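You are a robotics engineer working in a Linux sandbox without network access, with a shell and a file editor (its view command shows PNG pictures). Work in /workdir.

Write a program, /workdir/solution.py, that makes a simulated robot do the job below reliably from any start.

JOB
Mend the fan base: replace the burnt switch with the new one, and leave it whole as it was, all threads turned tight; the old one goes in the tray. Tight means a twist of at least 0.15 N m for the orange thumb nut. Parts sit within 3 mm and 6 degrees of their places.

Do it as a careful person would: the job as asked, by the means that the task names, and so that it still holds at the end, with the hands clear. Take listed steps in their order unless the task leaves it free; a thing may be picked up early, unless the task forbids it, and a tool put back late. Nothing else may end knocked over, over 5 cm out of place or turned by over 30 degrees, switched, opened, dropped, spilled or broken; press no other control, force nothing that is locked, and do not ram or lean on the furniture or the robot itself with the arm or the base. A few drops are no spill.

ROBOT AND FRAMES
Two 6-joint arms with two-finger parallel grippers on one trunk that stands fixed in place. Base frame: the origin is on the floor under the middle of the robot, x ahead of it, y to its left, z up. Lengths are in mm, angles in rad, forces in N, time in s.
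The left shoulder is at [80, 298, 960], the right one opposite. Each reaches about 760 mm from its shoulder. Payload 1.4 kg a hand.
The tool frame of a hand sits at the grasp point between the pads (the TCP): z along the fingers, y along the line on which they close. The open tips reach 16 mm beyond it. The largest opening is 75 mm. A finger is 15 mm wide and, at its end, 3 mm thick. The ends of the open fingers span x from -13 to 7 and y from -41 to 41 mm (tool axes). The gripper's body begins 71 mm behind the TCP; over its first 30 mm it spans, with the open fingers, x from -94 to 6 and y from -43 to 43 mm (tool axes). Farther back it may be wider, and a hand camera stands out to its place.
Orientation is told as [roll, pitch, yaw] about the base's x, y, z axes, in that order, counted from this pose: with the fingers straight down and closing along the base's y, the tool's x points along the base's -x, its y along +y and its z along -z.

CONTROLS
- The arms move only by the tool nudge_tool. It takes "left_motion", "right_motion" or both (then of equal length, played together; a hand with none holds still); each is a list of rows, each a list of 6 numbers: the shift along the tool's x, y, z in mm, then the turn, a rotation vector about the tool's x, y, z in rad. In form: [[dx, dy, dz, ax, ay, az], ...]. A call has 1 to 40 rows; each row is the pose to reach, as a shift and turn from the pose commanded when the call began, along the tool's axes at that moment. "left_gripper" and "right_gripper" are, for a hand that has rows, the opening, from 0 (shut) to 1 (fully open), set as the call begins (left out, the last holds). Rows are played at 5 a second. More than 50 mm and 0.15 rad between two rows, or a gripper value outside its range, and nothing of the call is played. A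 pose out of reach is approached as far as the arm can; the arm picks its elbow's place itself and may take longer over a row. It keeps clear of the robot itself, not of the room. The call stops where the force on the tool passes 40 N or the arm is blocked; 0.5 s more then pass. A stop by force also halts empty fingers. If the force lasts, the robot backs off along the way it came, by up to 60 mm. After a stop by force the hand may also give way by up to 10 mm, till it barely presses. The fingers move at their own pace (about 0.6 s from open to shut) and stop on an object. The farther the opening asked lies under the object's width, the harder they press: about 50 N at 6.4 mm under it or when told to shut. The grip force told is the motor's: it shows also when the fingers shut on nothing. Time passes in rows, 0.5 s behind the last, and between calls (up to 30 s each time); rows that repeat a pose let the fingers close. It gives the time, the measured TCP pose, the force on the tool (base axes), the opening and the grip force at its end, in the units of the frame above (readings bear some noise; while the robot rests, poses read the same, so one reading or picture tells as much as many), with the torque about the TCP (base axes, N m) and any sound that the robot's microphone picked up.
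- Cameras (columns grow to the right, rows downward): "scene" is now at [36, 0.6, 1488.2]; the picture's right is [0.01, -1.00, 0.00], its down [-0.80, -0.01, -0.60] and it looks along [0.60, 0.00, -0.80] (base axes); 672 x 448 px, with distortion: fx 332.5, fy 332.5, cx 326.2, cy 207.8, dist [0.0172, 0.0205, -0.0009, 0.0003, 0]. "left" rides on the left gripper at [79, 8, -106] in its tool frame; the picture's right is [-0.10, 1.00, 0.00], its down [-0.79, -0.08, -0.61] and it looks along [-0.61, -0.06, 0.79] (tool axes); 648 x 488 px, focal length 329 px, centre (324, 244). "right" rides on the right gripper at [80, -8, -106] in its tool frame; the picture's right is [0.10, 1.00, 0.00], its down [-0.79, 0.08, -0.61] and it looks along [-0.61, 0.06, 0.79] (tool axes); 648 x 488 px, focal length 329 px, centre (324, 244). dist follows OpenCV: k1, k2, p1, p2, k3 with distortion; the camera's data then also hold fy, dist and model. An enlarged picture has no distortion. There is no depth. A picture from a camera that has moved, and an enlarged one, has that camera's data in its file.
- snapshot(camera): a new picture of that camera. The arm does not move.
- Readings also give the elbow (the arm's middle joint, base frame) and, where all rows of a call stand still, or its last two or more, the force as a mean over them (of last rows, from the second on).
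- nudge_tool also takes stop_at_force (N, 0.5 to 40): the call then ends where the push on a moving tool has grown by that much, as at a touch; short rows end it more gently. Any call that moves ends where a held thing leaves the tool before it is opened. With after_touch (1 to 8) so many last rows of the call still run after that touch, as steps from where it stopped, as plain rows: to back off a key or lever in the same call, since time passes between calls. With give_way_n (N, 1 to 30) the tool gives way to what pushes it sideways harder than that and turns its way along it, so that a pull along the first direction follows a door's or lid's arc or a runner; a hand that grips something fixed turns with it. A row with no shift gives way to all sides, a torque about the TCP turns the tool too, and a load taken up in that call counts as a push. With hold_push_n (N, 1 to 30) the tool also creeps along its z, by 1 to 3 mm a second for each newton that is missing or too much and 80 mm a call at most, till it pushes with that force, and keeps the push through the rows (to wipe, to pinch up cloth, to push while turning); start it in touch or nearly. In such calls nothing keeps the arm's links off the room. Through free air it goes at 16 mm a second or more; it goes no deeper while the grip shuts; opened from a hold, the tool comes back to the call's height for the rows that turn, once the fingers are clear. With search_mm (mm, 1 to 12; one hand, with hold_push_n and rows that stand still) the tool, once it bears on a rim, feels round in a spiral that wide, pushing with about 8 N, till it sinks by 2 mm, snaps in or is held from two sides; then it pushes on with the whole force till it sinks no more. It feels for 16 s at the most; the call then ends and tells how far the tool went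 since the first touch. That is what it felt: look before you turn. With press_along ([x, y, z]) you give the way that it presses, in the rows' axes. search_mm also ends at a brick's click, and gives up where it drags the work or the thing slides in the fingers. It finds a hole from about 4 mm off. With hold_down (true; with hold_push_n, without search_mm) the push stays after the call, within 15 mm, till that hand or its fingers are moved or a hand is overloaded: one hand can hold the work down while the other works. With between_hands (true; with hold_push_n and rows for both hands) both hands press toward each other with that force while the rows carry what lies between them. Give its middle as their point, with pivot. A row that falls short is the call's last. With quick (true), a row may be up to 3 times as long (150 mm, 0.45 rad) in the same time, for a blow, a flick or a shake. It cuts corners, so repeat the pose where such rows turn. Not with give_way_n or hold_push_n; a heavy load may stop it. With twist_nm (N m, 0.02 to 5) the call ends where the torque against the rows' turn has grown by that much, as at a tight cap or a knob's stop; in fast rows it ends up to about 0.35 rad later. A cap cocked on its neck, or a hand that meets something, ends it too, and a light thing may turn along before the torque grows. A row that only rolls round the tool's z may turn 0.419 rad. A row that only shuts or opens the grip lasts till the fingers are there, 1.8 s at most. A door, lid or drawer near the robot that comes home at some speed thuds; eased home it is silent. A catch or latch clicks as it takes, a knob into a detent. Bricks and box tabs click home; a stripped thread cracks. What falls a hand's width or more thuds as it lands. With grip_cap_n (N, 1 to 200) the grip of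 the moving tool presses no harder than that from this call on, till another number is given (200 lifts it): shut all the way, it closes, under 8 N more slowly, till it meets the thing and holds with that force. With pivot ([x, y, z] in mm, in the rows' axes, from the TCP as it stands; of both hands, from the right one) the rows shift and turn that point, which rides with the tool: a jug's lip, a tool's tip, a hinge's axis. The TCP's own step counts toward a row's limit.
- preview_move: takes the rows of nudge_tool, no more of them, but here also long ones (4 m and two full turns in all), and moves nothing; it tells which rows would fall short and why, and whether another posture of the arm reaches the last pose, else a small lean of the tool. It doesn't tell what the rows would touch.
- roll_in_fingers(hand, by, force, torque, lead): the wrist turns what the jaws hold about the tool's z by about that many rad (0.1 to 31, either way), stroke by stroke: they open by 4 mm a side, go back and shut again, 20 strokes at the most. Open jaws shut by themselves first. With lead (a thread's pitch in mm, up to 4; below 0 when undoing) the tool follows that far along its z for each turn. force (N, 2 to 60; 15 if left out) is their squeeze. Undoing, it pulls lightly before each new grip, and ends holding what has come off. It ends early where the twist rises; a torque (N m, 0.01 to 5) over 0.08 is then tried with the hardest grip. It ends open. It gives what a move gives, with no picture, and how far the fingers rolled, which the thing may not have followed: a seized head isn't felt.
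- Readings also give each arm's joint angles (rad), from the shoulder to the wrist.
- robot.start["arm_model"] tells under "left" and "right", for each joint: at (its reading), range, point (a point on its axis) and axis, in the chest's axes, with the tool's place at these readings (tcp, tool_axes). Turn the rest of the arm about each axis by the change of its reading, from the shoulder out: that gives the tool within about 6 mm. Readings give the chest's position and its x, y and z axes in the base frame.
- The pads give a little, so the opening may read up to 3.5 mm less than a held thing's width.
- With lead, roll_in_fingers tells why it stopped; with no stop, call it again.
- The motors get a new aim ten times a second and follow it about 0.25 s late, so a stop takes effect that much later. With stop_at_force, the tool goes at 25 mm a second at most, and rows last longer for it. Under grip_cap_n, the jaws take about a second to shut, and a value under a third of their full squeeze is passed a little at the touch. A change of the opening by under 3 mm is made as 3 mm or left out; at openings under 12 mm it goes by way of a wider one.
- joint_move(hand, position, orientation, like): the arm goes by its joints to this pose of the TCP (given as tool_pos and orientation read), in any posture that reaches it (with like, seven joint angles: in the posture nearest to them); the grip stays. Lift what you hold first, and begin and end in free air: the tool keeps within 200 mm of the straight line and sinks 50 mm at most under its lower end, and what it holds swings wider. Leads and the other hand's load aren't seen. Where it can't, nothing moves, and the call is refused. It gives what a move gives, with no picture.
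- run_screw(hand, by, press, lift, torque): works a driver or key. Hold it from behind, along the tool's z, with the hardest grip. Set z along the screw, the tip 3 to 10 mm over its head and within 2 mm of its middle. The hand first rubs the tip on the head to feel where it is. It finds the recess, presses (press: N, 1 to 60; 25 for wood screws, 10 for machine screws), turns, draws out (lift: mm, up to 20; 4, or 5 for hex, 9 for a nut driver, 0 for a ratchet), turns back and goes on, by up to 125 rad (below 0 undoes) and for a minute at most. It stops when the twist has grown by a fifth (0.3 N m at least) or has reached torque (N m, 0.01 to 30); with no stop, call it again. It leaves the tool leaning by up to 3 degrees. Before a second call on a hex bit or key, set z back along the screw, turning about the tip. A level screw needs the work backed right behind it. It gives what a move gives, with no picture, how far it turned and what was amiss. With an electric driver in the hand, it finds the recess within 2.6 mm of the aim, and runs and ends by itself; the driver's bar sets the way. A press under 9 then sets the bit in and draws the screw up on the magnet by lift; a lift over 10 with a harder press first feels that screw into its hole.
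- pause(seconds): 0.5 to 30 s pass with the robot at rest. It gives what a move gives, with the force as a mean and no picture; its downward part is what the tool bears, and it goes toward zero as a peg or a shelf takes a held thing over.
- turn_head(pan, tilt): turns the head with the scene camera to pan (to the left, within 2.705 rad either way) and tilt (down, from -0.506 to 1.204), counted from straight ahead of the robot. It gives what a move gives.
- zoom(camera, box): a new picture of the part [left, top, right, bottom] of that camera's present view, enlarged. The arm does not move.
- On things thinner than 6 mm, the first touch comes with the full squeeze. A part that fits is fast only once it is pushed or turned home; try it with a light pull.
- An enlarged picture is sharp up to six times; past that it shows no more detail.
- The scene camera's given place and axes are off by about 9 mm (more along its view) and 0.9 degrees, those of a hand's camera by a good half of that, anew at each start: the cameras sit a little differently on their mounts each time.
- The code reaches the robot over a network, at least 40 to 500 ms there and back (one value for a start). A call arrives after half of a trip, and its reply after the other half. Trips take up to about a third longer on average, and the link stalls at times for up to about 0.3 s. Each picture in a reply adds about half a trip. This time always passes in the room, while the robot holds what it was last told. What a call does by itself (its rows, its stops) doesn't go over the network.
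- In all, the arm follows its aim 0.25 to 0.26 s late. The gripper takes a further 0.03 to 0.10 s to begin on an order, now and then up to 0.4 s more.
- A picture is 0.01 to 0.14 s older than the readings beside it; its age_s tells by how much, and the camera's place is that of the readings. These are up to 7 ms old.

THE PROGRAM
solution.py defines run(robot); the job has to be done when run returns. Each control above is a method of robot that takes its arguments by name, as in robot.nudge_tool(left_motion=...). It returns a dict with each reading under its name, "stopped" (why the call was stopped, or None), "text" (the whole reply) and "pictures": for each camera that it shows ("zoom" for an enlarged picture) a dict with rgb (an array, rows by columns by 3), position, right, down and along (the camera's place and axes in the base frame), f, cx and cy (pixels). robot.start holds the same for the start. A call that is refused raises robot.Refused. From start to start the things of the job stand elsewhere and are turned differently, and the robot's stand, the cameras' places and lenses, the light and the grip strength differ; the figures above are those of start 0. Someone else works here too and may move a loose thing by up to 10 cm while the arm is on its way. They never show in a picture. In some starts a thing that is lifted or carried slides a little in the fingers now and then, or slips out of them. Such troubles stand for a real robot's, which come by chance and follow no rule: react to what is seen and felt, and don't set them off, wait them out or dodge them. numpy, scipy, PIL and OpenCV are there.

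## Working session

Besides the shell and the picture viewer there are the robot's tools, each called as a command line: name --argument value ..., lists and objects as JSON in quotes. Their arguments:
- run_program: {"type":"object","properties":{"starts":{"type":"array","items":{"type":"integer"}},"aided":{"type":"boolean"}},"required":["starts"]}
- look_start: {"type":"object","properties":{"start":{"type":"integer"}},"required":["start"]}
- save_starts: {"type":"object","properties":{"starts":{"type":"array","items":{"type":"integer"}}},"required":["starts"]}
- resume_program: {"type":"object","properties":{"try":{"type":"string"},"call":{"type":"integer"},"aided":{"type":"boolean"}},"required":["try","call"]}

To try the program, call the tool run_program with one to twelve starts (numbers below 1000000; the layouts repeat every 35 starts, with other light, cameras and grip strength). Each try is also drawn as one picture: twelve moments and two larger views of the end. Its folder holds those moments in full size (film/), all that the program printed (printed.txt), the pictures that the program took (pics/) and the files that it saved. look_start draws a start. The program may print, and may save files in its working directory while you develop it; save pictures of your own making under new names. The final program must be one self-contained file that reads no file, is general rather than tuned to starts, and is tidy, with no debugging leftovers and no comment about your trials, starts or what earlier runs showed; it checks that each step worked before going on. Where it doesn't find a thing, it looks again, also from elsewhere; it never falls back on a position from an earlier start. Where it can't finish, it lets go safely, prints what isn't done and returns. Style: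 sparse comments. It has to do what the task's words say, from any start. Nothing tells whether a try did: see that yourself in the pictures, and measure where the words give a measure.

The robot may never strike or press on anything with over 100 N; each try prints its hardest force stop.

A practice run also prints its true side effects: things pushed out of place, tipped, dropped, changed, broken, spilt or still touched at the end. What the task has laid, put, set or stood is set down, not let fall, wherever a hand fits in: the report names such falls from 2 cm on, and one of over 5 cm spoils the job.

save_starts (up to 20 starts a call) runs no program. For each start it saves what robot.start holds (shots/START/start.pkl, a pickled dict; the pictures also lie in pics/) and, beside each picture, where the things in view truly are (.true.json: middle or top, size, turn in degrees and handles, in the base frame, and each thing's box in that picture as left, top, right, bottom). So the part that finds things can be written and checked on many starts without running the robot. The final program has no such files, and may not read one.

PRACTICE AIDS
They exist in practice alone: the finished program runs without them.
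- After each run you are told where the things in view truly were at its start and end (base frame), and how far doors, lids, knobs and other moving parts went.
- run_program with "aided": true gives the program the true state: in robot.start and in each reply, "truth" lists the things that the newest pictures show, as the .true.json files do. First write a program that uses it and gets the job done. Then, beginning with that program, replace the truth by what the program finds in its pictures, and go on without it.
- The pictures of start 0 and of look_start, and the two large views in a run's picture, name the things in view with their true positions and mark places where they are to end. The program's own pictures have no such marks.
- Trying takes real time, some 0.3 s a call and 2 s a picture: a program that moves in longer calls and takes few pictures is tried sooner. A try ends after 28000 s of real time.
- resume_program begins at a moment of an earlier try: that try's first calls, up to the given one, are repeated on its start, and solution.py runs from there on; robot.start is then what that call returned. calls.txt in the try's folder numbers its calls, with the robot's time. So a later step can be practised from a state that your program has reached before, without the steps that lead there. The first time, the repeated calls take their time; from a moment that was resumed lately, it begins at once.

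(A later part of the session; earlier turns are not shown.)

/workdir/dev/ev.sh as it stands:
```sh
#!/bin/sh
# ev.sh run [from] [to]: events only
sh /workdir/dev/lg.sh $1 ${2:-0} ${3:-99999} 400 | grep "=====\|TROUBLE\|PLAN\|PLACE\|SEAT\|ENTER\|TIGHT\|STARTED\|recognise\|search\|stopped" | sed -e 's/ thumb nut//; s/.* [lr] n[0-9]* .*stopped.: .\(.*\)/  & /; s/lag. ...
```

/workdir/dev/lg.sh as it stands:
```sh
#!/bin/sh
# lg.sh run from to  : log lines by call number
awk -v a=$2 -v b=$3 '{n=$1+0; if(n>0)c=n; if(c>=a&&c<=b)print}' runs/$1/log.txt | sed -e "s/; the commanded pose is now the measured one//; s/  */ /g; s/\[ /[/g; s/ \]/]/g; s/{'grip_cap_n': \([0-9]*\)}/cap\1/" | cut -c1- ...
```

View /tmp/m.jpg

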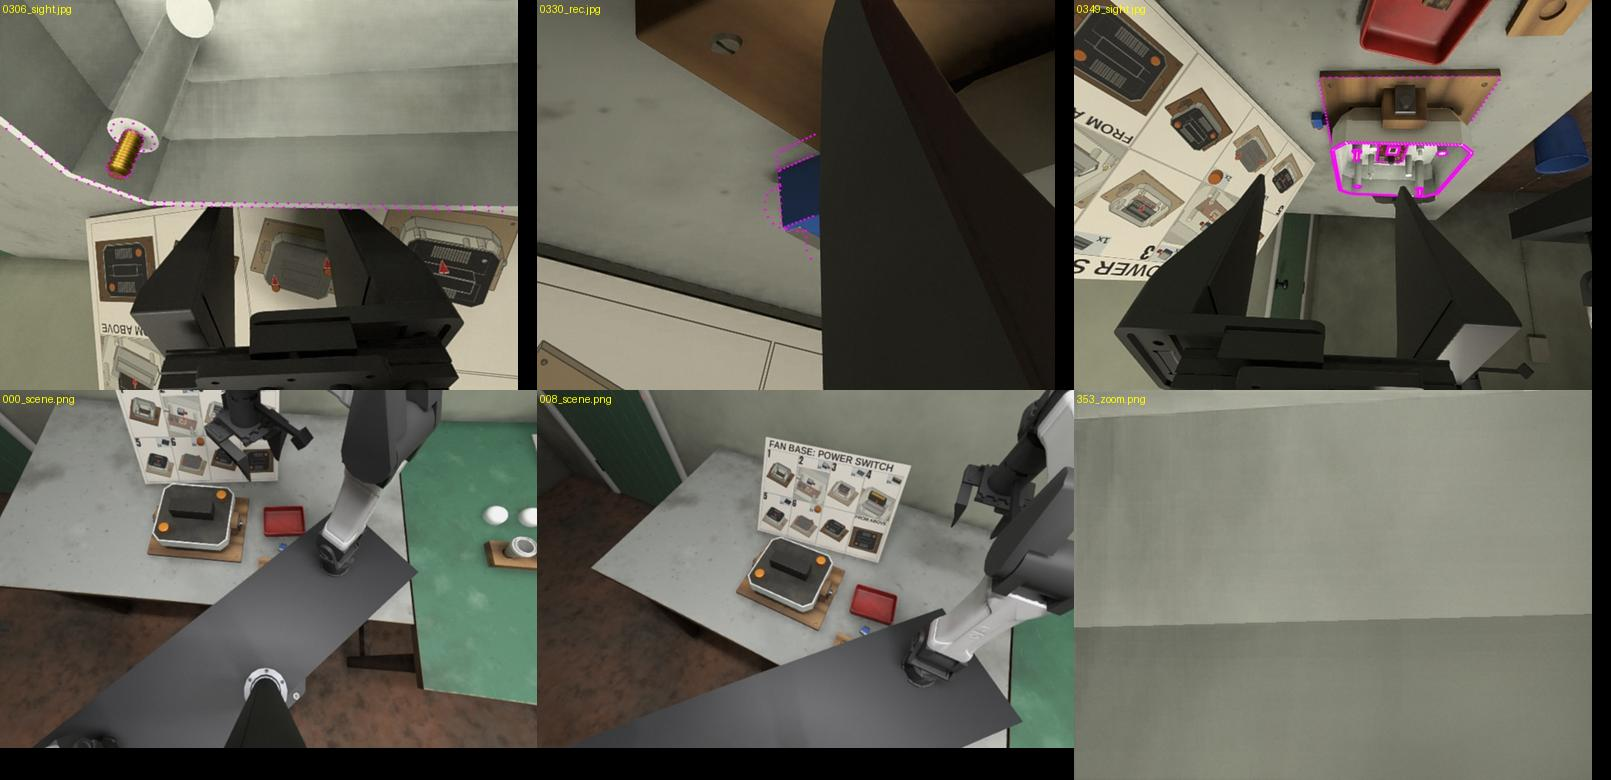

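```bash
cd /workdir; sh dev/ev.sh 033_start38 660 1010 190 | head -50; echo; sh dev/ev.sh 033_start45 340 430 190; sh dev/ev.sh 033_start45 1000 1400 190 | head -40; echo; sh dev/ev.sh 033_start43 820 880 170;  sh dev/ev.sh 033_start49 820 880 170; sh dev/ev.sh 033_start36 50 90 170
```

```text
   674 1391 l n22 g0 [-62.4 68.9 98.9] ST 'stopped in row 12 (left hand): the torque grew by the amount asked', 'stopped in row 12 (left hand)': 'the torque grew by the amount asked; the com
 680 TIGHT -0.06666666666667781
 683 SEAT near True 0.0
===== 10 screw on the far
 683 PLAN far from [-157.1 17.7 -0.5] tilt 0.0 yaw 45.4 left width 25.5 39.5 roll 0 lean 15 cost 0.14 
 703 PLACE far [56. -68. 80.] tilt 0.0 yaw 128.0 True
   704 1438 l n29 [-120.2 -75.5 120.7] ST 'stopped in row 12 (left hand): the held thing left the tool', 'stopped in row 12 (left hand)': 'the held thing left the tool; the commanded pose is
 705 TROUBLE the left arm: stopped in row 12 (left hand): the held thing left the tool
 713 recognise far 0.07 0.49 
 714 recognise far 0.05 0.52 
 718 recognise far 0.77 0.92 [-158.5 50.3 16.1] tilt 178.5 yaw -87.3 TRUE [-158. 50. 8.] t180 err [-0.6 0.1 1.]
 721 recognise far 0.73 0.78 [-158.2 51.5 18.2] tilt 176.0 yaw 67.9 TRUE [-158. 50. 8.] t180 err [-0.7 1.6 3.1]
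 721 PLAN far from [-156.2 51.1 13.8] tilt 180.0 yaw 56.3 left width 25.5 39.5 roll 0 lean 0 cost 10.57 stops
 741 PLACE far [-63.5 242.4 13.8] tilt 180.0 yaw -66.8 False
 759 PLAN far from [-61.5 241. 13.8] tilt 180.0 yaw -22.6 left width 25.5 39.5 roll 0 lean -35 cost 7.64 stops
 764 recognise far 0.19 0.73 
 764 TROUBLE the far is not to be seen from the hand
 770 recognise far 0.18 0.79 
 774 recognise far 0.83 0.98 [-62.9 240.1 15.1] tilt 179.6 yaw -174.8 TRUE [-63. 242. 8.] t180 err [0.1 -1.9 -0.1]
 777 recognise far 0.79 0.79 [-61.3 241. 15.9] tilt 177.0 yaw 138.5 TRUE [-63. 242. 8.] t180 err [1.3 -0.9 0.7]
 777 PLAN far from [-60.8 241.5 13.8] tilt 180.0 yaw 5.7 left width 25.5 39.5 roll 0 lean -35 cost 9.14 stops
 782 recognise far 0.18 0.73 
 782 TROUBLE the far is not to be seen from the hand
 789 recognise far 0.18 0.71 
 793 recognise far 0.83 1.0 [-62.8 240. 14.7] tilt 179.7 yaw -82.5 TRUE [-63. 242. 8.] t180 err [0.3 -2. -0.4]
 796 recognise far 0.79 0.76 [-61.4 240.9 16.] tilt 176.9 yaw 136.2 TRUE [-63. 242. 8.] t180 err [1.3 -1. 0.9]
 796 PLAN far from [-60.8 241.4 13.8] tilt 180.0 yaw 0.0 left width 25.5 39.5 roll 0 lean -35 cost 10.64 stops
 801 recognise far 0.18 0.71 
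 801 TROUBLE the far is not to be seen from the hand
 808 recognise far 0.18 0.76 
 812 recognise far 0.83 1.0 [-62.8 239.9 14.8] tilt 179.7 yaw -68.7 TRUE [-63. 242. 8.] t180 err [0.2 -2. -0.4]
 815 recognise far 0.79 0.77 [-61.1 240.9 15.8] tilt 176.9 yaw 131.7 TRUE [-63. 242. 8.] t180 err [1.5 -0.9 0.6]
 815 PLAN far from [-60.7 241.4 13.8] tilt 180.0 yaw 116.6 left width 25.5 39.5 roll 0 lean 0 cost 10.68 stops
 834 PLACE far [-63.5 242.4 13.8] tilt 180.0 yaw 95.1 False
 852 PLAN far from [-62.7 242.2 13.8] tilt 180.0 yaw 99.2 left width 25.5 39.5 roll 0 lean -35 cost 7.65 stops
 871 PLACE far [-83.3 -361.2 12.8] tilt 92.5 yaw -135.1 False
 889 PLAN far from [-83. -362.7 12.4] tilt 90.0 yaw -135.9 right width 25.5 39.5 roll -8 lean -30 cost 1.34 
 910 PLACE far [56. -68. 80.] tilt 0.0 yaw 0.0 True
 926 FELT [1.1, -7.1, -6.1] stopped in row 4 (right hand): it sank and bears again, or is held from two sides
 928 ENTER far [59.3 -73.1 84.7] tilt 6.4 yaw 3.3 4.653991831207691
 981 ENTER far [56.8 -68.5 82.7] tilt 9.6 yaw -4.1 2.667234862041937
 984 STARTED [59. -63.7 80.7] tilt 9.8 yaw -51.9
   986 1922 r n1 [52.4 -71.7 93.1] ST 'stopped in row 1 (right hand): the force on the tool passed its limit at 44 N (the readings are from after the stop)', 'stops so far': '1, the hardest 
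 987 TROUBLE the right arm: stopped in row 1 (right hand): the force on the tool passed its limit at 44 N (the readings are from after the stop)
   997 1934 r n1 [48.4 -71.4 97.5] ST 'stopped in row 1 (right hand): the force on the tool passed its limit at 40 N (the readings are from after the stop)', 'stops so far': '2, the hardest 
 998 PLACE far [56. -68. 80.] tilt 0.0 yaw 0.0 True
   999 1938 r n19 [51.5 -71.4 149.8] ST 'stopped in row 6 (right hand): the held thing left the tool', 'stops so far': '2, the hardest at 44 N', 'stopped in row 6 (right hand)': 'the held th
1000 TROUBLE the right arm: stopped in row 6 (right hand): the held thing left the tool

 343 PLACE battery [-121.1 465.5 3.] tilt 0.0 yaw 105.2 True
===== 5 put the burnt switch in the tray
 363 PLAN burnt switch from [-0. -4. 39.] tilt 0.0 yaw -90.0 left width 16.0 30.0 roll 0 lean 40 cost 2.35 
 376 TROUBLE the fingers missed the burnt switch
 382 PLAN burnt switch from [-0. -4. 39.] tilt 0.0 yaw -90.0 left width 16.0 30.0 roll 0 lean 35 cost 3.77 stops
 403 PLACE burnt switch [1.1 -234. 11.1] tilt 0.0 yaw -44.3 True
 407 TROUBLE the burnt switch has slid in the fingers
 410 PLACE burnt switch [-61.1 -172.7 7.1] tilt 0.0 yaw -14.8 False
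 429 PLAN burnt switch from [-60.3 -174.6 7.1] tilt 0.0 yaw -14.9 right width 16.0 30.0 roll 0 lean 15 cost 0.15 
1012 ENTER far [58.7 -72.8 82.7] tilt 0.7 yaw 15.2 2.7177036243746215
1057 ENTER far [54.1 -65.3 86.2] tilt 2.3 yaw 15.8 6.184584734439795
1078 FELT [2.9, -2.6, -4.0] stopped in row 4 (left hand): the force on the tool passed its limit at 44 N (the readings are from after the stop)
1080 ENTER far [77.2 -75.6 88.1] tilt 3.4 yaw 15.5 8.114011358918447
1131 ENTER far [52.4 -69.7 82.6] tilt 6.7 yaw 16.5 2.647809466797753
1176 ENTER far [52.4 -66.1 82.7] tilt 4.7 yaw 16.1 2.7328256049095216
1225 ENTER far [53.8 -69.1 84.2] tilt 4.1 yaw 16.0 4.221360043559116
1229 STARTED [61.9 -69.6 84.9] tilt 5.1 yaw -29.6
1237 recognise far 0.57 0.62 [51.8 -66.2 85.8] tilt 44.4 yaw -150.5 TRUE [46. -60. 93.] t29 err [3.1 -2. -2.1]
1237 SEAT far False 3.7368471985353153
1237 PLAN far from [51.8 -66.2 85.8] tilt 44.4 yaw -0.5 left width 25.5 39.5 roll -18 lean 30 cost 6.77 stops
1240 PLAN far from [50.5 -64.4 86.8] tilt 42.5 yaw 3.0 left width 25.5 39.5 roll -13 lean 25 cost 5.83 stops
1257 PLAN far from [51. -64. 87.2] tilt 40.1 yaw 3.6 left width 25.5 39.5 roll -6 lean 25 cost 5.15 stops
1275 TROUBLE the far is not to be seen from the hand
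1280 recognise far 0.15 0.31 
1284 recognise far 0.65 0.77 [22.9 -60.9 124.4] tilt 46.3 yaw -77.9 TRUE [46. -60. 93.] t29 err [-28.1 -2.2 36.3]
1287 recognise far -0.09 0.32 
1287 PLAN far from [22.9 -60.9 124.4] tilt 46.3 yaw 12.1 left width 25.5 33.5 roll 19 lean -12 cost 3.2 stops
1292 recognise far 0.8 0.67 [49. -61.6 88.6] tilt 30.6 yaw -119.9 TRUE [46. -60. 93.] t29 err [-0.1 0.4 1.8]
1292 PLAN far from [49. -61.6 88.6] tilt 30.6 yaw 0.1 left width 25.5 39.5 roll -2 lean 36 cost 5.91 stops
1302 TROUBLE the far is not to be seen from the hand
1312 recognise far 0.65 0.8 [24.6 -60.8 122.5] tilt 47.0 yaw -77.6 TRUE [46. -60. 93.] t29 err [-26.5 -2.2 34.4]
1315 recognise far 0.08 0.18 
1315 PLAN far from [24.6 -60.8 122.5] tilt 47.0 yaw 12.4 left width 25.5 33.5 roll 12 lean -13 cost 4.27 stops
1320 recognise far 0.83 0.76 [49.2 -61. 89.7] tilt 28.0 yaw -118.8 TRUE [46. -60. 93.] t29 err [0.3 0.7 3.]
1320 PLAN far from [49.2 -61. 89.7] tilt 28.0 yaw 1.2 right width 25.5 39.5 roll -18 lean 40 cost 4.86 stops
1338 TROUBLE the fingers missed the far
1343 PLAN far from [49.3 -66.2 88.7] tilt 24.9 yaw 2.0 right width 25.5 39.5 roll -22 lean 45 cost 4.12 stops
1348 recognise far 0.58 0.5 
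1348 TROUBLE the far is not to be seen from the hand
1354 recognise far 0.68 0.81 [67.5 -34.7 93.5] tilt 93.9 yaw 23.7 TRUE [65. -29. 93.] t90 err [-0.2 0.9 -0.]
1354 PLAN far from [67.5 -34.7 93.5] tilt 93.9 yaw -6.3 left width 15.0 29.0 roll -4 lean 28 cost 6.97 stops
1390 PLACE far [-144.7 32.5 12.4] tilt 90.0 yaw 75.2 False

 827 ENTER far [60. -72.4 80.4] tilt 1.4 yaw -47.7 0.43053699112681443
 829 PLACE far [-62.3 239.7 -0.5] tilt 0.0 yaw 30.6 True
 847 TROUBLE the far does not go into its seat
 851 PLAN far from [-62.9 238.3 -0.5] tilt 0.0 yaw 30.6 left width 25.5 39.5 roll 0 lean 25 cost 0.59 
 870 PLACE far [56. -68. 80.] tilt 0.0 yaw 24.0 True
 823 PLACE far [56. -68. 80.] tilt 0.0 yaw -48.0 True
 839 ENTER far [56.7 -71.1 84.4] tilt 1.8 yaw -47.4 4.366453284875092
   848 1522 l n1 [42.4 -63.2 128.9] ST 'stopped in row 1 (left hand): the held thing left the tool', 'stopped in row 1 (left hand)': 'the held thing left the tool; the co
 849 TROUBLE the left arm: stopped in row 1 (left hand): the held thing left the tool
 855 recognise far 0.45 0.32 
 859 recognise far 0.79 0.98 [52.9 -69. 90.] tilt 1.0 yaw 1.9 TRUE [56. -68. 94.] t0 err [-3.2 -1. 3.2]
 862 recognise far 0.23 0.21 
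 67 PLACE near [-130.8 175.2 -0.5] tilt 0.0 yaw 45.7 True
   68 252 l n37 [-127.2 135.8 81.2] ST 'stopped in row 18 (left hand): the held thing left the tool', 'stopped in row 18 (left hand)': 'the held thing left the tool; the 
 69 TROUBLE the left arm: stopped in row 18 (left hand): the held thing left the tool
 76 recognise near 0.21 0.17 
 77 recognise near 0.23 0.14 
 81 recognise near 0.84 0.95 [-223. 138. 16.2] tilt 176.9 yaw -178.3 TRUE [-225. 140. 8.] t180 err [1.7 -2.3 1.1]
 84 recognise near 0.86 0.76 [-224.9 139.2 17.4] tilt 176.0 yaw 86.7 TRUE [-225. 140. 8.] t180 err [-0.4 -0.8 2.3]
===== 2 take off the far
```

```bash
cd /workdir; sh dev/ev.sh 033_start45 940 1000 170; sh dev/lg.sh 033_start45 986 1082 175 | grep -v "likeness\|hole" | sed 's/ thumb nut//' | cut -c1-150 | head -112
```

```text
 941 TIGHT -0.04444444444445506
 944 SEAT near True 0.3155728304261629
===== 10 screw on the far
 944 PLAN far from [42.9 214.2 -0.5] tilt 0.0 yaw 59.7 left width 25.5 39.5 roll 0 lean 30 cost 0.64 
 965 PLACE far [56. -68. 80.] tilt 0.0 yaw 16.0 True
 986 1414 l n1 [48.8 -66.2 111.2] lag [-2.2 1.2 0.2] [0.4 0.7 0.4] F [1.4 -0.8 1.2] M [-0.01 0.05 0.04] w 24.6 
 987 1415 l n1 [51.4 -67. 113.1] lag [-0.9 0.9 2.3] [0.2 0.1 0.4] F [-4.4 2.4 0.3] M [-0.02 0.01 0.03] w 24.6 
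 988 1416 l n1 [51.1 -66.7 112.3] lag [-0.7 1. 2.5] [0.2 0.3 0.3] F [0. 0.4 0.8] M [-0.02 0.06 0.05] w 24.6 
 989 sight fan base 0.71 64 change [-0. -2.2 -0.9] [-0.11 -0.02 -0.11]
 990 measure far 0.73 32 change [0. -0. 0.] [0. 0. -0.] TRUE [53. -68. 101.] t0 err [2.9 -1.5 -2.4]
 991 1417 l n2 [51.7 -68.9 115.4] lag [-0.2 -1.2 -3.3] [0. 0. 0.3] F [-0.2 -0.5 -1.8] M [-0.01 -0.04 0.] w 24.6 
 992 1418 l n1 [49.7 -66.3 112.2] lag [-1.4 -0.1 -3.8] [0.4 0.7 0.2] F [4.5 -3.6 -1.4] M [0.03 0.03 0.02] w 24.6 
 993 1418 l n1 [49.8 -66.2 112.2] lag [-2. 0.4 -4.5] [0.4 0.5 0.2] F [5. -1.2 -0.4] M [0. 0.01 0.] w 24.6 
 994 1419 l n1 [53.2 -68. 116.8] lag [0.7 -1. 1.8] [-0. -0.2 0.3] F [-3.5 2. -0.2] M [0.02 -0.01 0.02] w 24.6 
 995 1420 l n1 [48.3 -65.5 109.4] lag [-2.4 0.6 -2.5] [0.6 0.8 0.2] F [4.2 -2.1 1.1] M [0. 0. 0.05] w 24.6 
 996 1421 l n1 [51.8 -67.7 113.5] lag [-0.6 -0.7 2.] [0. -0.1 0.2] F [-4.9 3.2 -0.5] M [0.01 0. 0.03] w 24.6 
 997 1422 l n2 [52.5 -67.3 118.] lag [0.8 -1. -1.] [-0. -0.2 0.3] F [1.3 -1.1 -0.4] M [-0.02 -0.03 0.02] w 24.6 
 998 1422 l n1 [48.2 -64.8 112.8] lag [-2. 1.2 -3.6] [0.5 0.8 0.2] F [4.6 -2.5 0.] M [0. 0.01 -0.01] w 24.6 
 999 1423 l n1 [54.6 -68.3 119.] lag [2.5 -0.9 2.7] [-0.3 -0.5 0.2] F [-5.5 2.4 -1.1] M [-0.02 -0.06 0.05] w 24.6 
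1000 1424 l n1 [47.2 -65.1 108.3] lag [-2.1 1.2 -2.4] [0.4 0.6 0.1] F [3. -1.5 2.6] M [0.01 0.03 0.04] w 24.6 
1001 1425 l n1 [51.9 -68.1 112.4] lag [0.1 -0.7 2.1] [-0.1 -0.3 0.1] F [-4.6 2.2 -0.6] M [0. 0. 0.04] w 24.6 
1002 1426 l n1 [50.4 -67.3 109.9] lag [-0.5 -0.8 -0.1] [0.1 0.1 0.1] F [1.3 -2. 0.4] M [0.02 -0.01 -0.01] w 24.6 
1003 sight fan base 0.93 54 change [0.5 0.2 -1.5] [0.13 0.02 0.08]
1004 measure far 0.68 23 change [0.2 0. -0.1] [-0. -2.2 0.] TRUE [53. -65. 99.] t3 err [3. -2.5 -2.5]
1005 1427 l n1 [55.4 -68.8 110.4] lag [3.9 -2.6 3.] [-0.6 -1.4 0.2] F [-3.8 2. -0.2] M [0. -0.03 0.03] w 24.6 
1006 1427 l n1 [51.2 -66.7 106.6] lag [-0.1 -0.5 0.8] [-0.1 -0.2 0.2] F [3.8 -2.6 3.9] M [0.01 0.01 -0.01] w 24.6 
1007 1428 l n1 [51.6 -66.8 106.1] lag [0.4 -0.5 2.3] [-0.1 -0.2 0.2] F [-3.3 2.6 0.9] M [-0.01 0. 0.04] w 24.6 
1008 1429 l n1 [51.7 -66.6 105.7] lag [0.6 -0.3 3.9] [-0.1 -0.2 0.2] F [-2.9 1.3 3.7] M [0.05 0. 0.03] w 24.6 
1009 1430 l n1 [51.8 -66.8 105.7] lag [0.6 -0.5 5.9] [-0.2 -0.3 0.2] F [1.5 -0.5 7.5] M [0.03 0.05 0.02] w 24.6 
1010 FELT [2.8, -2.7, -4.5] None
1012 measure far 0.55 18 change [-0.5 0. -0.2] [0. 0.1 -0.] TRUE [56. -68. 94.] t0 err [2.9 -4.8 -3.7]
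1012 measure far 0.52 17 change [-0.7 0. 0.] [-0. 0.2 0.] TRUE [56. -68. 94.] t0 err [3.2 -4.9 -3.9]
1012 ENTER far [58.7 -72.8 82.7] tilt 0.7 yaw 15.2 2.7177036243746215
1013 1449 l n3 [55.6 -70.9 106.] lag [2. 0.1 -2.9] [0.2 0.1 0.7] F [-1.2 0.5 -0.7] M [-0.03 -0.01 0.] w 24.6 
1014 1450 l n2 [52.4 -66.2 116.2] lag [1.2 0.1 -2.6] [0. -0.4 0.1] F [4.4 -2.6 -0.6] M [-0.02 -0.02 0.] w 24.6 
1015 1450 l n1 [48.6 -63.8 112.4] lag [-1.4 3. -3.7] [0.6 0.4 0.2] F [4.2 -2.8 0.1] M [0.03 0.01 0.01] w 24.6 
1016 1451 l n1 [55. -68.4 119.6] lag [3.2 0.5 3.5] [-0.3 -1.1 0.1] F [-6. 2. -1.] M [-0.01 -0.05 0.03] w 24.6 
1017 1452 l n1 [51.7 -68. 113.5] lag [2.9 -0.3 3.4] [-0.1 -0.9 -0.4] F [-1.8 1.6 -1.3] M [0.01 -0.02 -0.01] w 24.6 
1018 1453 l n1 [47.7 -66. 107.9] lag [-0.4 0.9 -1.3] [0.4 0.1 -0.3] F [-1.3 1.4 -0.8] M [0.01 0.02 0.01] w 24.6 
1019 1454 l n1 [47.7 -66.4 107.3] lag [-2.6 1.1 -1.8] [0.6 0.6 -0.4] F [3.8 -1.5 1.9] M [0.01 0.03 -0.03] w 24.6 
1020 1454 l n2 [54.5 -68.3 120.4] lag [1.8 -0.3 2.9] [-0.3 -0.8 -0.2] F [-5.6 1.5 -1.1] M [-0.01 -0.1 -0.02] w 24.6 
1021 1455 l n1 [46.6 -64.5 109.7] lag [-3.3 2.4 -5.6] [0.7 0.9 -0.2] F [4.4 -2.4 -0.3] M [0.04 0.02 0.01] w 24.6 
1022 1456 l n1 [56. -70.1 119.4] lag [2.8 -1.6 2.5] [-0.2 -0.5 -0.2] F [-5.5 1.6 -0.7] M [-0.03 0.02 -0.02] w 24.6 
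1023 1457 l n1 [47.1 -65.7 108.] lag [-2.3 0.5 -3.5] [0.5 0.9 -0.2] F [5.7 -3. -0.2] M [0. 0.02 -0.01] w 24.6 
1024 1458 l n1 [49.6 -66. 107.6] lag [-2.5 1. -3.6] [0.5 1.1 -0.1] F [4.8 -2.8 1.] M [-0.01 0.01 -0.01] w 24.6 
1025 1458 l n1 [49.9 -66.5 107.4] lag [-3.1 1.1 -3.8] [0.5 0.9 -0.1] F [0.7 -0.9 0.1] M [0. 0.06 -0.01] w 24.6 
1026 sight fan base 0.83 100 change [0.7 1.1 -0.9] [0.05 0.01 0.11]
1027 measure far 0.67 18 change [-0.4 0. -0.4] [-0. -0.1 0.] TRUE [51. -63. 98.] t1 err [4.5 -2.8 -3.2]
1027 measure far 0.67 18 change [-0.2 0. -0.8] [-0.1 0.2 0.] TRUE [51. -63. 98.] t1 err [4.1 -2.7 -2.9]
1028 1460 l n2 [54.9 -69.4 120.5] lag [1. -1.5 0.9] [-0.2 -0.3 -0.2] F [-1.2 1.5 -0.7] M [-0.03 -0.03 -0.03] w 24.6 
1029 1460 l n1 [49.8 -65.8 115.8] lag [-1.2 0.4 -1.3] [-0. 0.1 -0.2] F [-1.9 0.8 -0.8] M [-0.01 0.05 0.01] w 24.6 
1030 1461 l n1 [52.8 -67.2 119.] lag [1. -0.3 3.9] [-0.3 -0.6 -0.1] F [-3.4 1.8 -0.4] M [0.02 0. 0.] w 24.6 
1031 1462 l n1 [46.1 -64.5 106.9] lag [-4.2 2.2 -2.8] [0.4 1. -0.2] F [2.9 -2.3 1.1] M [0. -0.02 0.01] w 24.6 
1032 1463 l n1 [51.8 -67. 110.6] lag [-2. 1.4 1.4] [0.2 0.5 -0.1] F [1.4 0.1 0.7] M [0.02 0.02 0.05] w 24.6 
1033 1464 l n1 [50.9 -67.3 107.] lag [-2.3 0.9 -2.2] [0.2 0.5 -0.1] F [3.3 -1.9 0.8] M [-0.02 0.06 0.] w 24.6 
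1034 1465 l n2 [55.2 -70.3 120.5] lag [1.8 -2.4 2.8] [-0.4 -0.6 -0.2] F [0.7 -0.4 0.9] M [-0.01 -0.02 0.02] w 24.6 
1035 1466 l n1 [50.5 -67.6 113.6] lag [0.3 -2.1 -1.6] [-0.2 -0.3 -0.1] F [3.2 -2.5 -0.4] M [-0.01 -0.03 -0.02] w 24.6 
1036 1466 l n1 [52.2 -66.1 115.2] lag [1.7 -1.1 0.2] [-0.3 -0.4 0.] F [-2.8 0.4 -0.7] M [-0.01 0.02 0.] w 24.6 
1037 1467 l n1 [46.8 -63.7 108.4] lag [-2.6 1.9 -3.8] [0.3 0.8 -0.1] F [5.8 -3.3 -0.3] M [-0.01 0.03 -0.05] w 24.6 
1038 1468 l n1 [49.3 -66.4 108.6] lag [-3.1 1.3 -3.3] [0.3 0.9 -0.1] F [2.6 -1.8 -0.5] M [-0.02 0.05 -0.01] w 24.6 
1039 1469 l n1 [52.9 -67.9 113.1] lag [-0.8 0.2 1.6] [-0.1 -0. -0.] F [-4.8 2.6 0.1] M [-0.03 0.01 0.02] w 24.6 
1040 sight fan base 0.79 95 change [1. 0.1 0.3] [-0.04 -0.11 0.07]
1041 measure far 0.73 33 change [-0.2 -0. -0.3] [-0. -0.8 0.] TRUE [54. -65. 106.] t1 err [5.1 -3.3 -4.5]
1042 1470 l n2 [55.9 -68.6 121.8] lag [3.6 -1.3 3.] [-0.5 -0.9 0.] F [-4.9 2.9 -0.9] M [0. -0.01 -0.01] w 24.6 
1043 1471 l n1 [49.9 -66.1 116.2] lag [1.3 -0.1 -0.2] [-0.1 -0.3 0.1] F [3.1 -1.7 -0.1] M [0.02 -0.04 0.01] w 24.6 
1044 1472 l n1 [49.9 -66.2 115.7] lag [0.7 0.3 1.5] [-0.1 -0.3 0.1] F [-4.3 3.4 0.5] M [-0.02 -0.01 0.02] w 24.6 
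1045 1472 l n1 [51.1 -66.4 113.1] lag [1.3 0.5 2.9] [-0.1 -0.3 0.1] F [0.1 0.5 0.8] M [-0.03 -0.03 -0.03] w 24.6 
1046 1473 l n1 [50.1 -66. 111.6] lag [0.5 1.2 2.5] [0. -0.1 0.1] F [0.2 -0.6 0.2] M [0.01 -0.01 -0.02] w 24.6 
1047 sight fan base 0.78 94 change [0.6 -0. 0.1] [-0. -0.09 -0.01]
1048 measure far 0.69 29 change [-0. -0. 0.] [-0. -0. -0.] TRUE [49. -63. 103.] t1 err [6.2 -3.1 -3.6]
1049 1474 l n1 [48.5 -65.3 107.] lag [-1.1 1.9 -0.3] [0.3 0.4 0.1] F [1.7 -0.2 0.5] M [0.04 0.02 0.03] w 24.6 
1050 1475 l n1 [49.9 -66.4 106.9] lag [-0.8 1.6 1.8] [0.1 0. 0.] F [-4. 2.3 0.5] M [0.04 0. -0.01] w 24.6 
1051 1476 l n1 [49.9 -66.2 105.8] lag [-0.8 1.8 2.6] [0.1 0.1 0.] F [-3.8 2.6 0.7] M [0.03 0.01 0.04] w 24.6 
1052 1476 l n1 [50.1 -66.7 105.3] lag [-1.1 1.6 4.2] [0.1 0. 0.] F [0. 1. 2.] M [0.05 0.04 0.06] w 24.6 
1053 1477 l n1 [50.1 -66.6 104.8] lag [-1.1 1.7 5.7] [0.1 0. 0.] F [-4. 2. 3.4] M [0.02 0.04 0.] w 24.6 
1054 1478 l n1 [50.1 -66.8 104.5] lag [-1.2 1.5 7.4] [0.1 -0.1 -0.] F [-0.1 0.2 10.2] M [-0.01 0. -0.02] w 24.6 
1055 FELT [-1.4, -1.1, -0.6] None
1057 measure far 0.59 13 change [0. 0. 0.] [-0. -0.2 0.] TRUE [48. -65. 97.] t2 err [5.9 -0.1 -3.7]
1057 measure far 0.57 12 change [-0.1 0. 0.1] [-0. -0.1 0.] TRUE [48. -65. 97.] t2 err [6. -0.2 -3.7]
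1057 ENTER far [54.1 -65.3 86.2] tilt 2.3 yaw 15.8 6.184584734439795
1058 1497 l n3 [51.3 -67.2 113.8] lag [2.3 -2.1 2.8] [-0.4 -0.9 -0.] F [-5.1 2.5 0.4] M [-0.02 0. -0.02] w 24.6 
1059 1498 l n2 [56.8 -71. 120.] lag [3.9 -3.1 2.5] [-1. -0.8 -0.3] F [-3.9 2.8 -1.] M [-0.03 -0.04 -0.01] w 24.6 
1060 1499 l n1 [48.5 -65.4 112.4] lag [-0.9 -0.8 -3.] [-0.1 0.6 -0.3] F [3.7 -2.3 -0.5] M [0.01 0.02 -0.02] w 24.6 
1061 1500 l n1 [52.2 -65.6 115.5] lag [0.1 -0.3 0.1] [-0. 0.5 -0.2] F [2. -1.1 0.4] M [0.04 0.05 -0.03] w 24.6 
1062 1500 l n1 [50. -64.9 108.2] lag [-2. 1. -3.7] [0.3 1. -0.2] F [5. -3. -0.5] M [0.05 0.01 -0.04] w 24.6 
1063 1501 l n1 [50. -64.5 107.8] lag [-3.7 2.5 -3.8] [0.4 1.3 -0.3] F [3.3 -2. 0.2] M [-0.04 0.01 0.02] w 24.6 
1064 1502 l n1 [57.6 -69.1 114.3] lag [2.1 -0.8 3.3] [-0.5 -0.4 -0.3] F [-5.9 2.8 -0.6] M [0. -0.05 0.02] w 24.6 
1065 1503 l n2 [53.6 -67.1 119.9] lag [1.9 -0.7 1.7] [-0.5 -0.4 -0.3] F [2. -0.5 0.6] M [-0.05 -0.01 -0.02] w 24.6 
1066 1504 l n1 [47.1 -64.1 111.] lag [-3.4 1.8 -4.8] [0.4 1.2 -0.3] F [4.4 -1.7 0.5] M [0.01 0.03 0.02] w 24.6 
1067 1505 l n1 [55.1 -67.8 119.] lag [0.8 -0.3 2.6] [-0.1 0.1 -0.2] F [-4.7 2.4 -0.5] M [0.01 0.02 -0.02] w 24.6 
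1068 1506 l n1 [48.1 -65.3 106.9] lag [-4.1 1.2 -3.6] [0.5 1.3 -0.4] F [3.6 -1.1 1.2] M [-0.03 0.03 -0.03] w 24.6 
1069 1506 l n1 [56.7 -68.6 112.3] lag [1.4 -1.2 2.5] [-0.5 -0.5 -0.3] F [-4.1 2.4 0.] M [-0.05 -0.03 0.] w 24.6 
1070 1507 l n1 [53.3 -67.6 110.5] lag [1.3 -1.8 1.] [-0.6 -0.6 -0.4] F [-2.4 2.2 -0.6] M [-0.07 -0.03 -0.03] w 24.6 
1071 sight fan base 0.73 88 change [-0.1 0.2 -2.2] [0.08 0.14 -0.01]
1072 measure far 0.71 30 change [0.1 0. 0.] [-0. -0.4 0.] TRUE [52. -64. 104.] t0 err [6.3 -3.6 -5.5]
1073 1508 l n1 [52.7 -67. 110.] lag [1.3 -2. 2.5] [-0.5 -0.7 -0.3] F [-4.2 1.7 -0.9] M [-0.05 0. -0.06] w 24.6 
1074 1509 l n1 [50.3 -65.9 106.3] lag [-1. -0.9 0.6] [-0.1 -0. -0.2] F [1.5 -1.2 0.6] M [0.04 0.02 -0.04] w 24.6 
1075 1510 l n1 [49.8 -65.5 104.3] lag [-2.5 -0.2 0.5] [-0. 0.2 -0.3] F [-4.5 1.8 0.8] M [0. 0.02 -0.02] w 24.6 
1076 1511 l n1 [53.7 -67.9 103.5] lag [0.1 -2.2 2.] [-0.4 -0.4 -0.3] F [-4.4 3.4 -1.] M [0.02 -0.04 -0.04] w 24.6 
1077 1512 l n1 [54.5 -67.4 102.9] lag [1.6 -2.4 3.4] [-0.5 -0.7 -0.2] F [-0.3 0.5 6.6] M [-0.03 -0.01 -0.04] w 24.6 
1078 FELT [2.9, -2.6, -4.0] stopped in row 4 (left hand): the force on the tool passed its limit at 44 N (the readings are from after the stop)
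1080 measure far 0.45 27 change [-0.4 -0.1 -0.3] [-0.1 1.4 0.] TRUE [60. -69. 98.] t1 err [16.9 -6.2 -2.5]
1080 measure far 0.45 27 change [-0.2 -0. -0.6] [-0.1 1.7 0.] TRUE [60. -69. 98.] t1 err [16.6 -6.1 -2.3]
1080 ENTER far [77.2 -75.6 88.1] tilt 3.4 yaw 15.5 8.114011358918447
1081 1531 l n2 [65.9 -69.1 105.8] lag [-6. 2.9 -8.2] [0.7 1.8 -0.1] F [4.4 -2.8 0.] M [0. 0.1 0.03] w 24.6 {'stops so far': '1, the hardest at 44 N'}
1082 1532 l n2 [53.4 -69.5 122.7] lag [3.3 -3.7 4.4] [-1. -0.8 -0.6] F [0.1 0. 0.3] M [0. -0.01 -0.01] w 24.6 {'stops so far': '1, the hardest at 44 N
```

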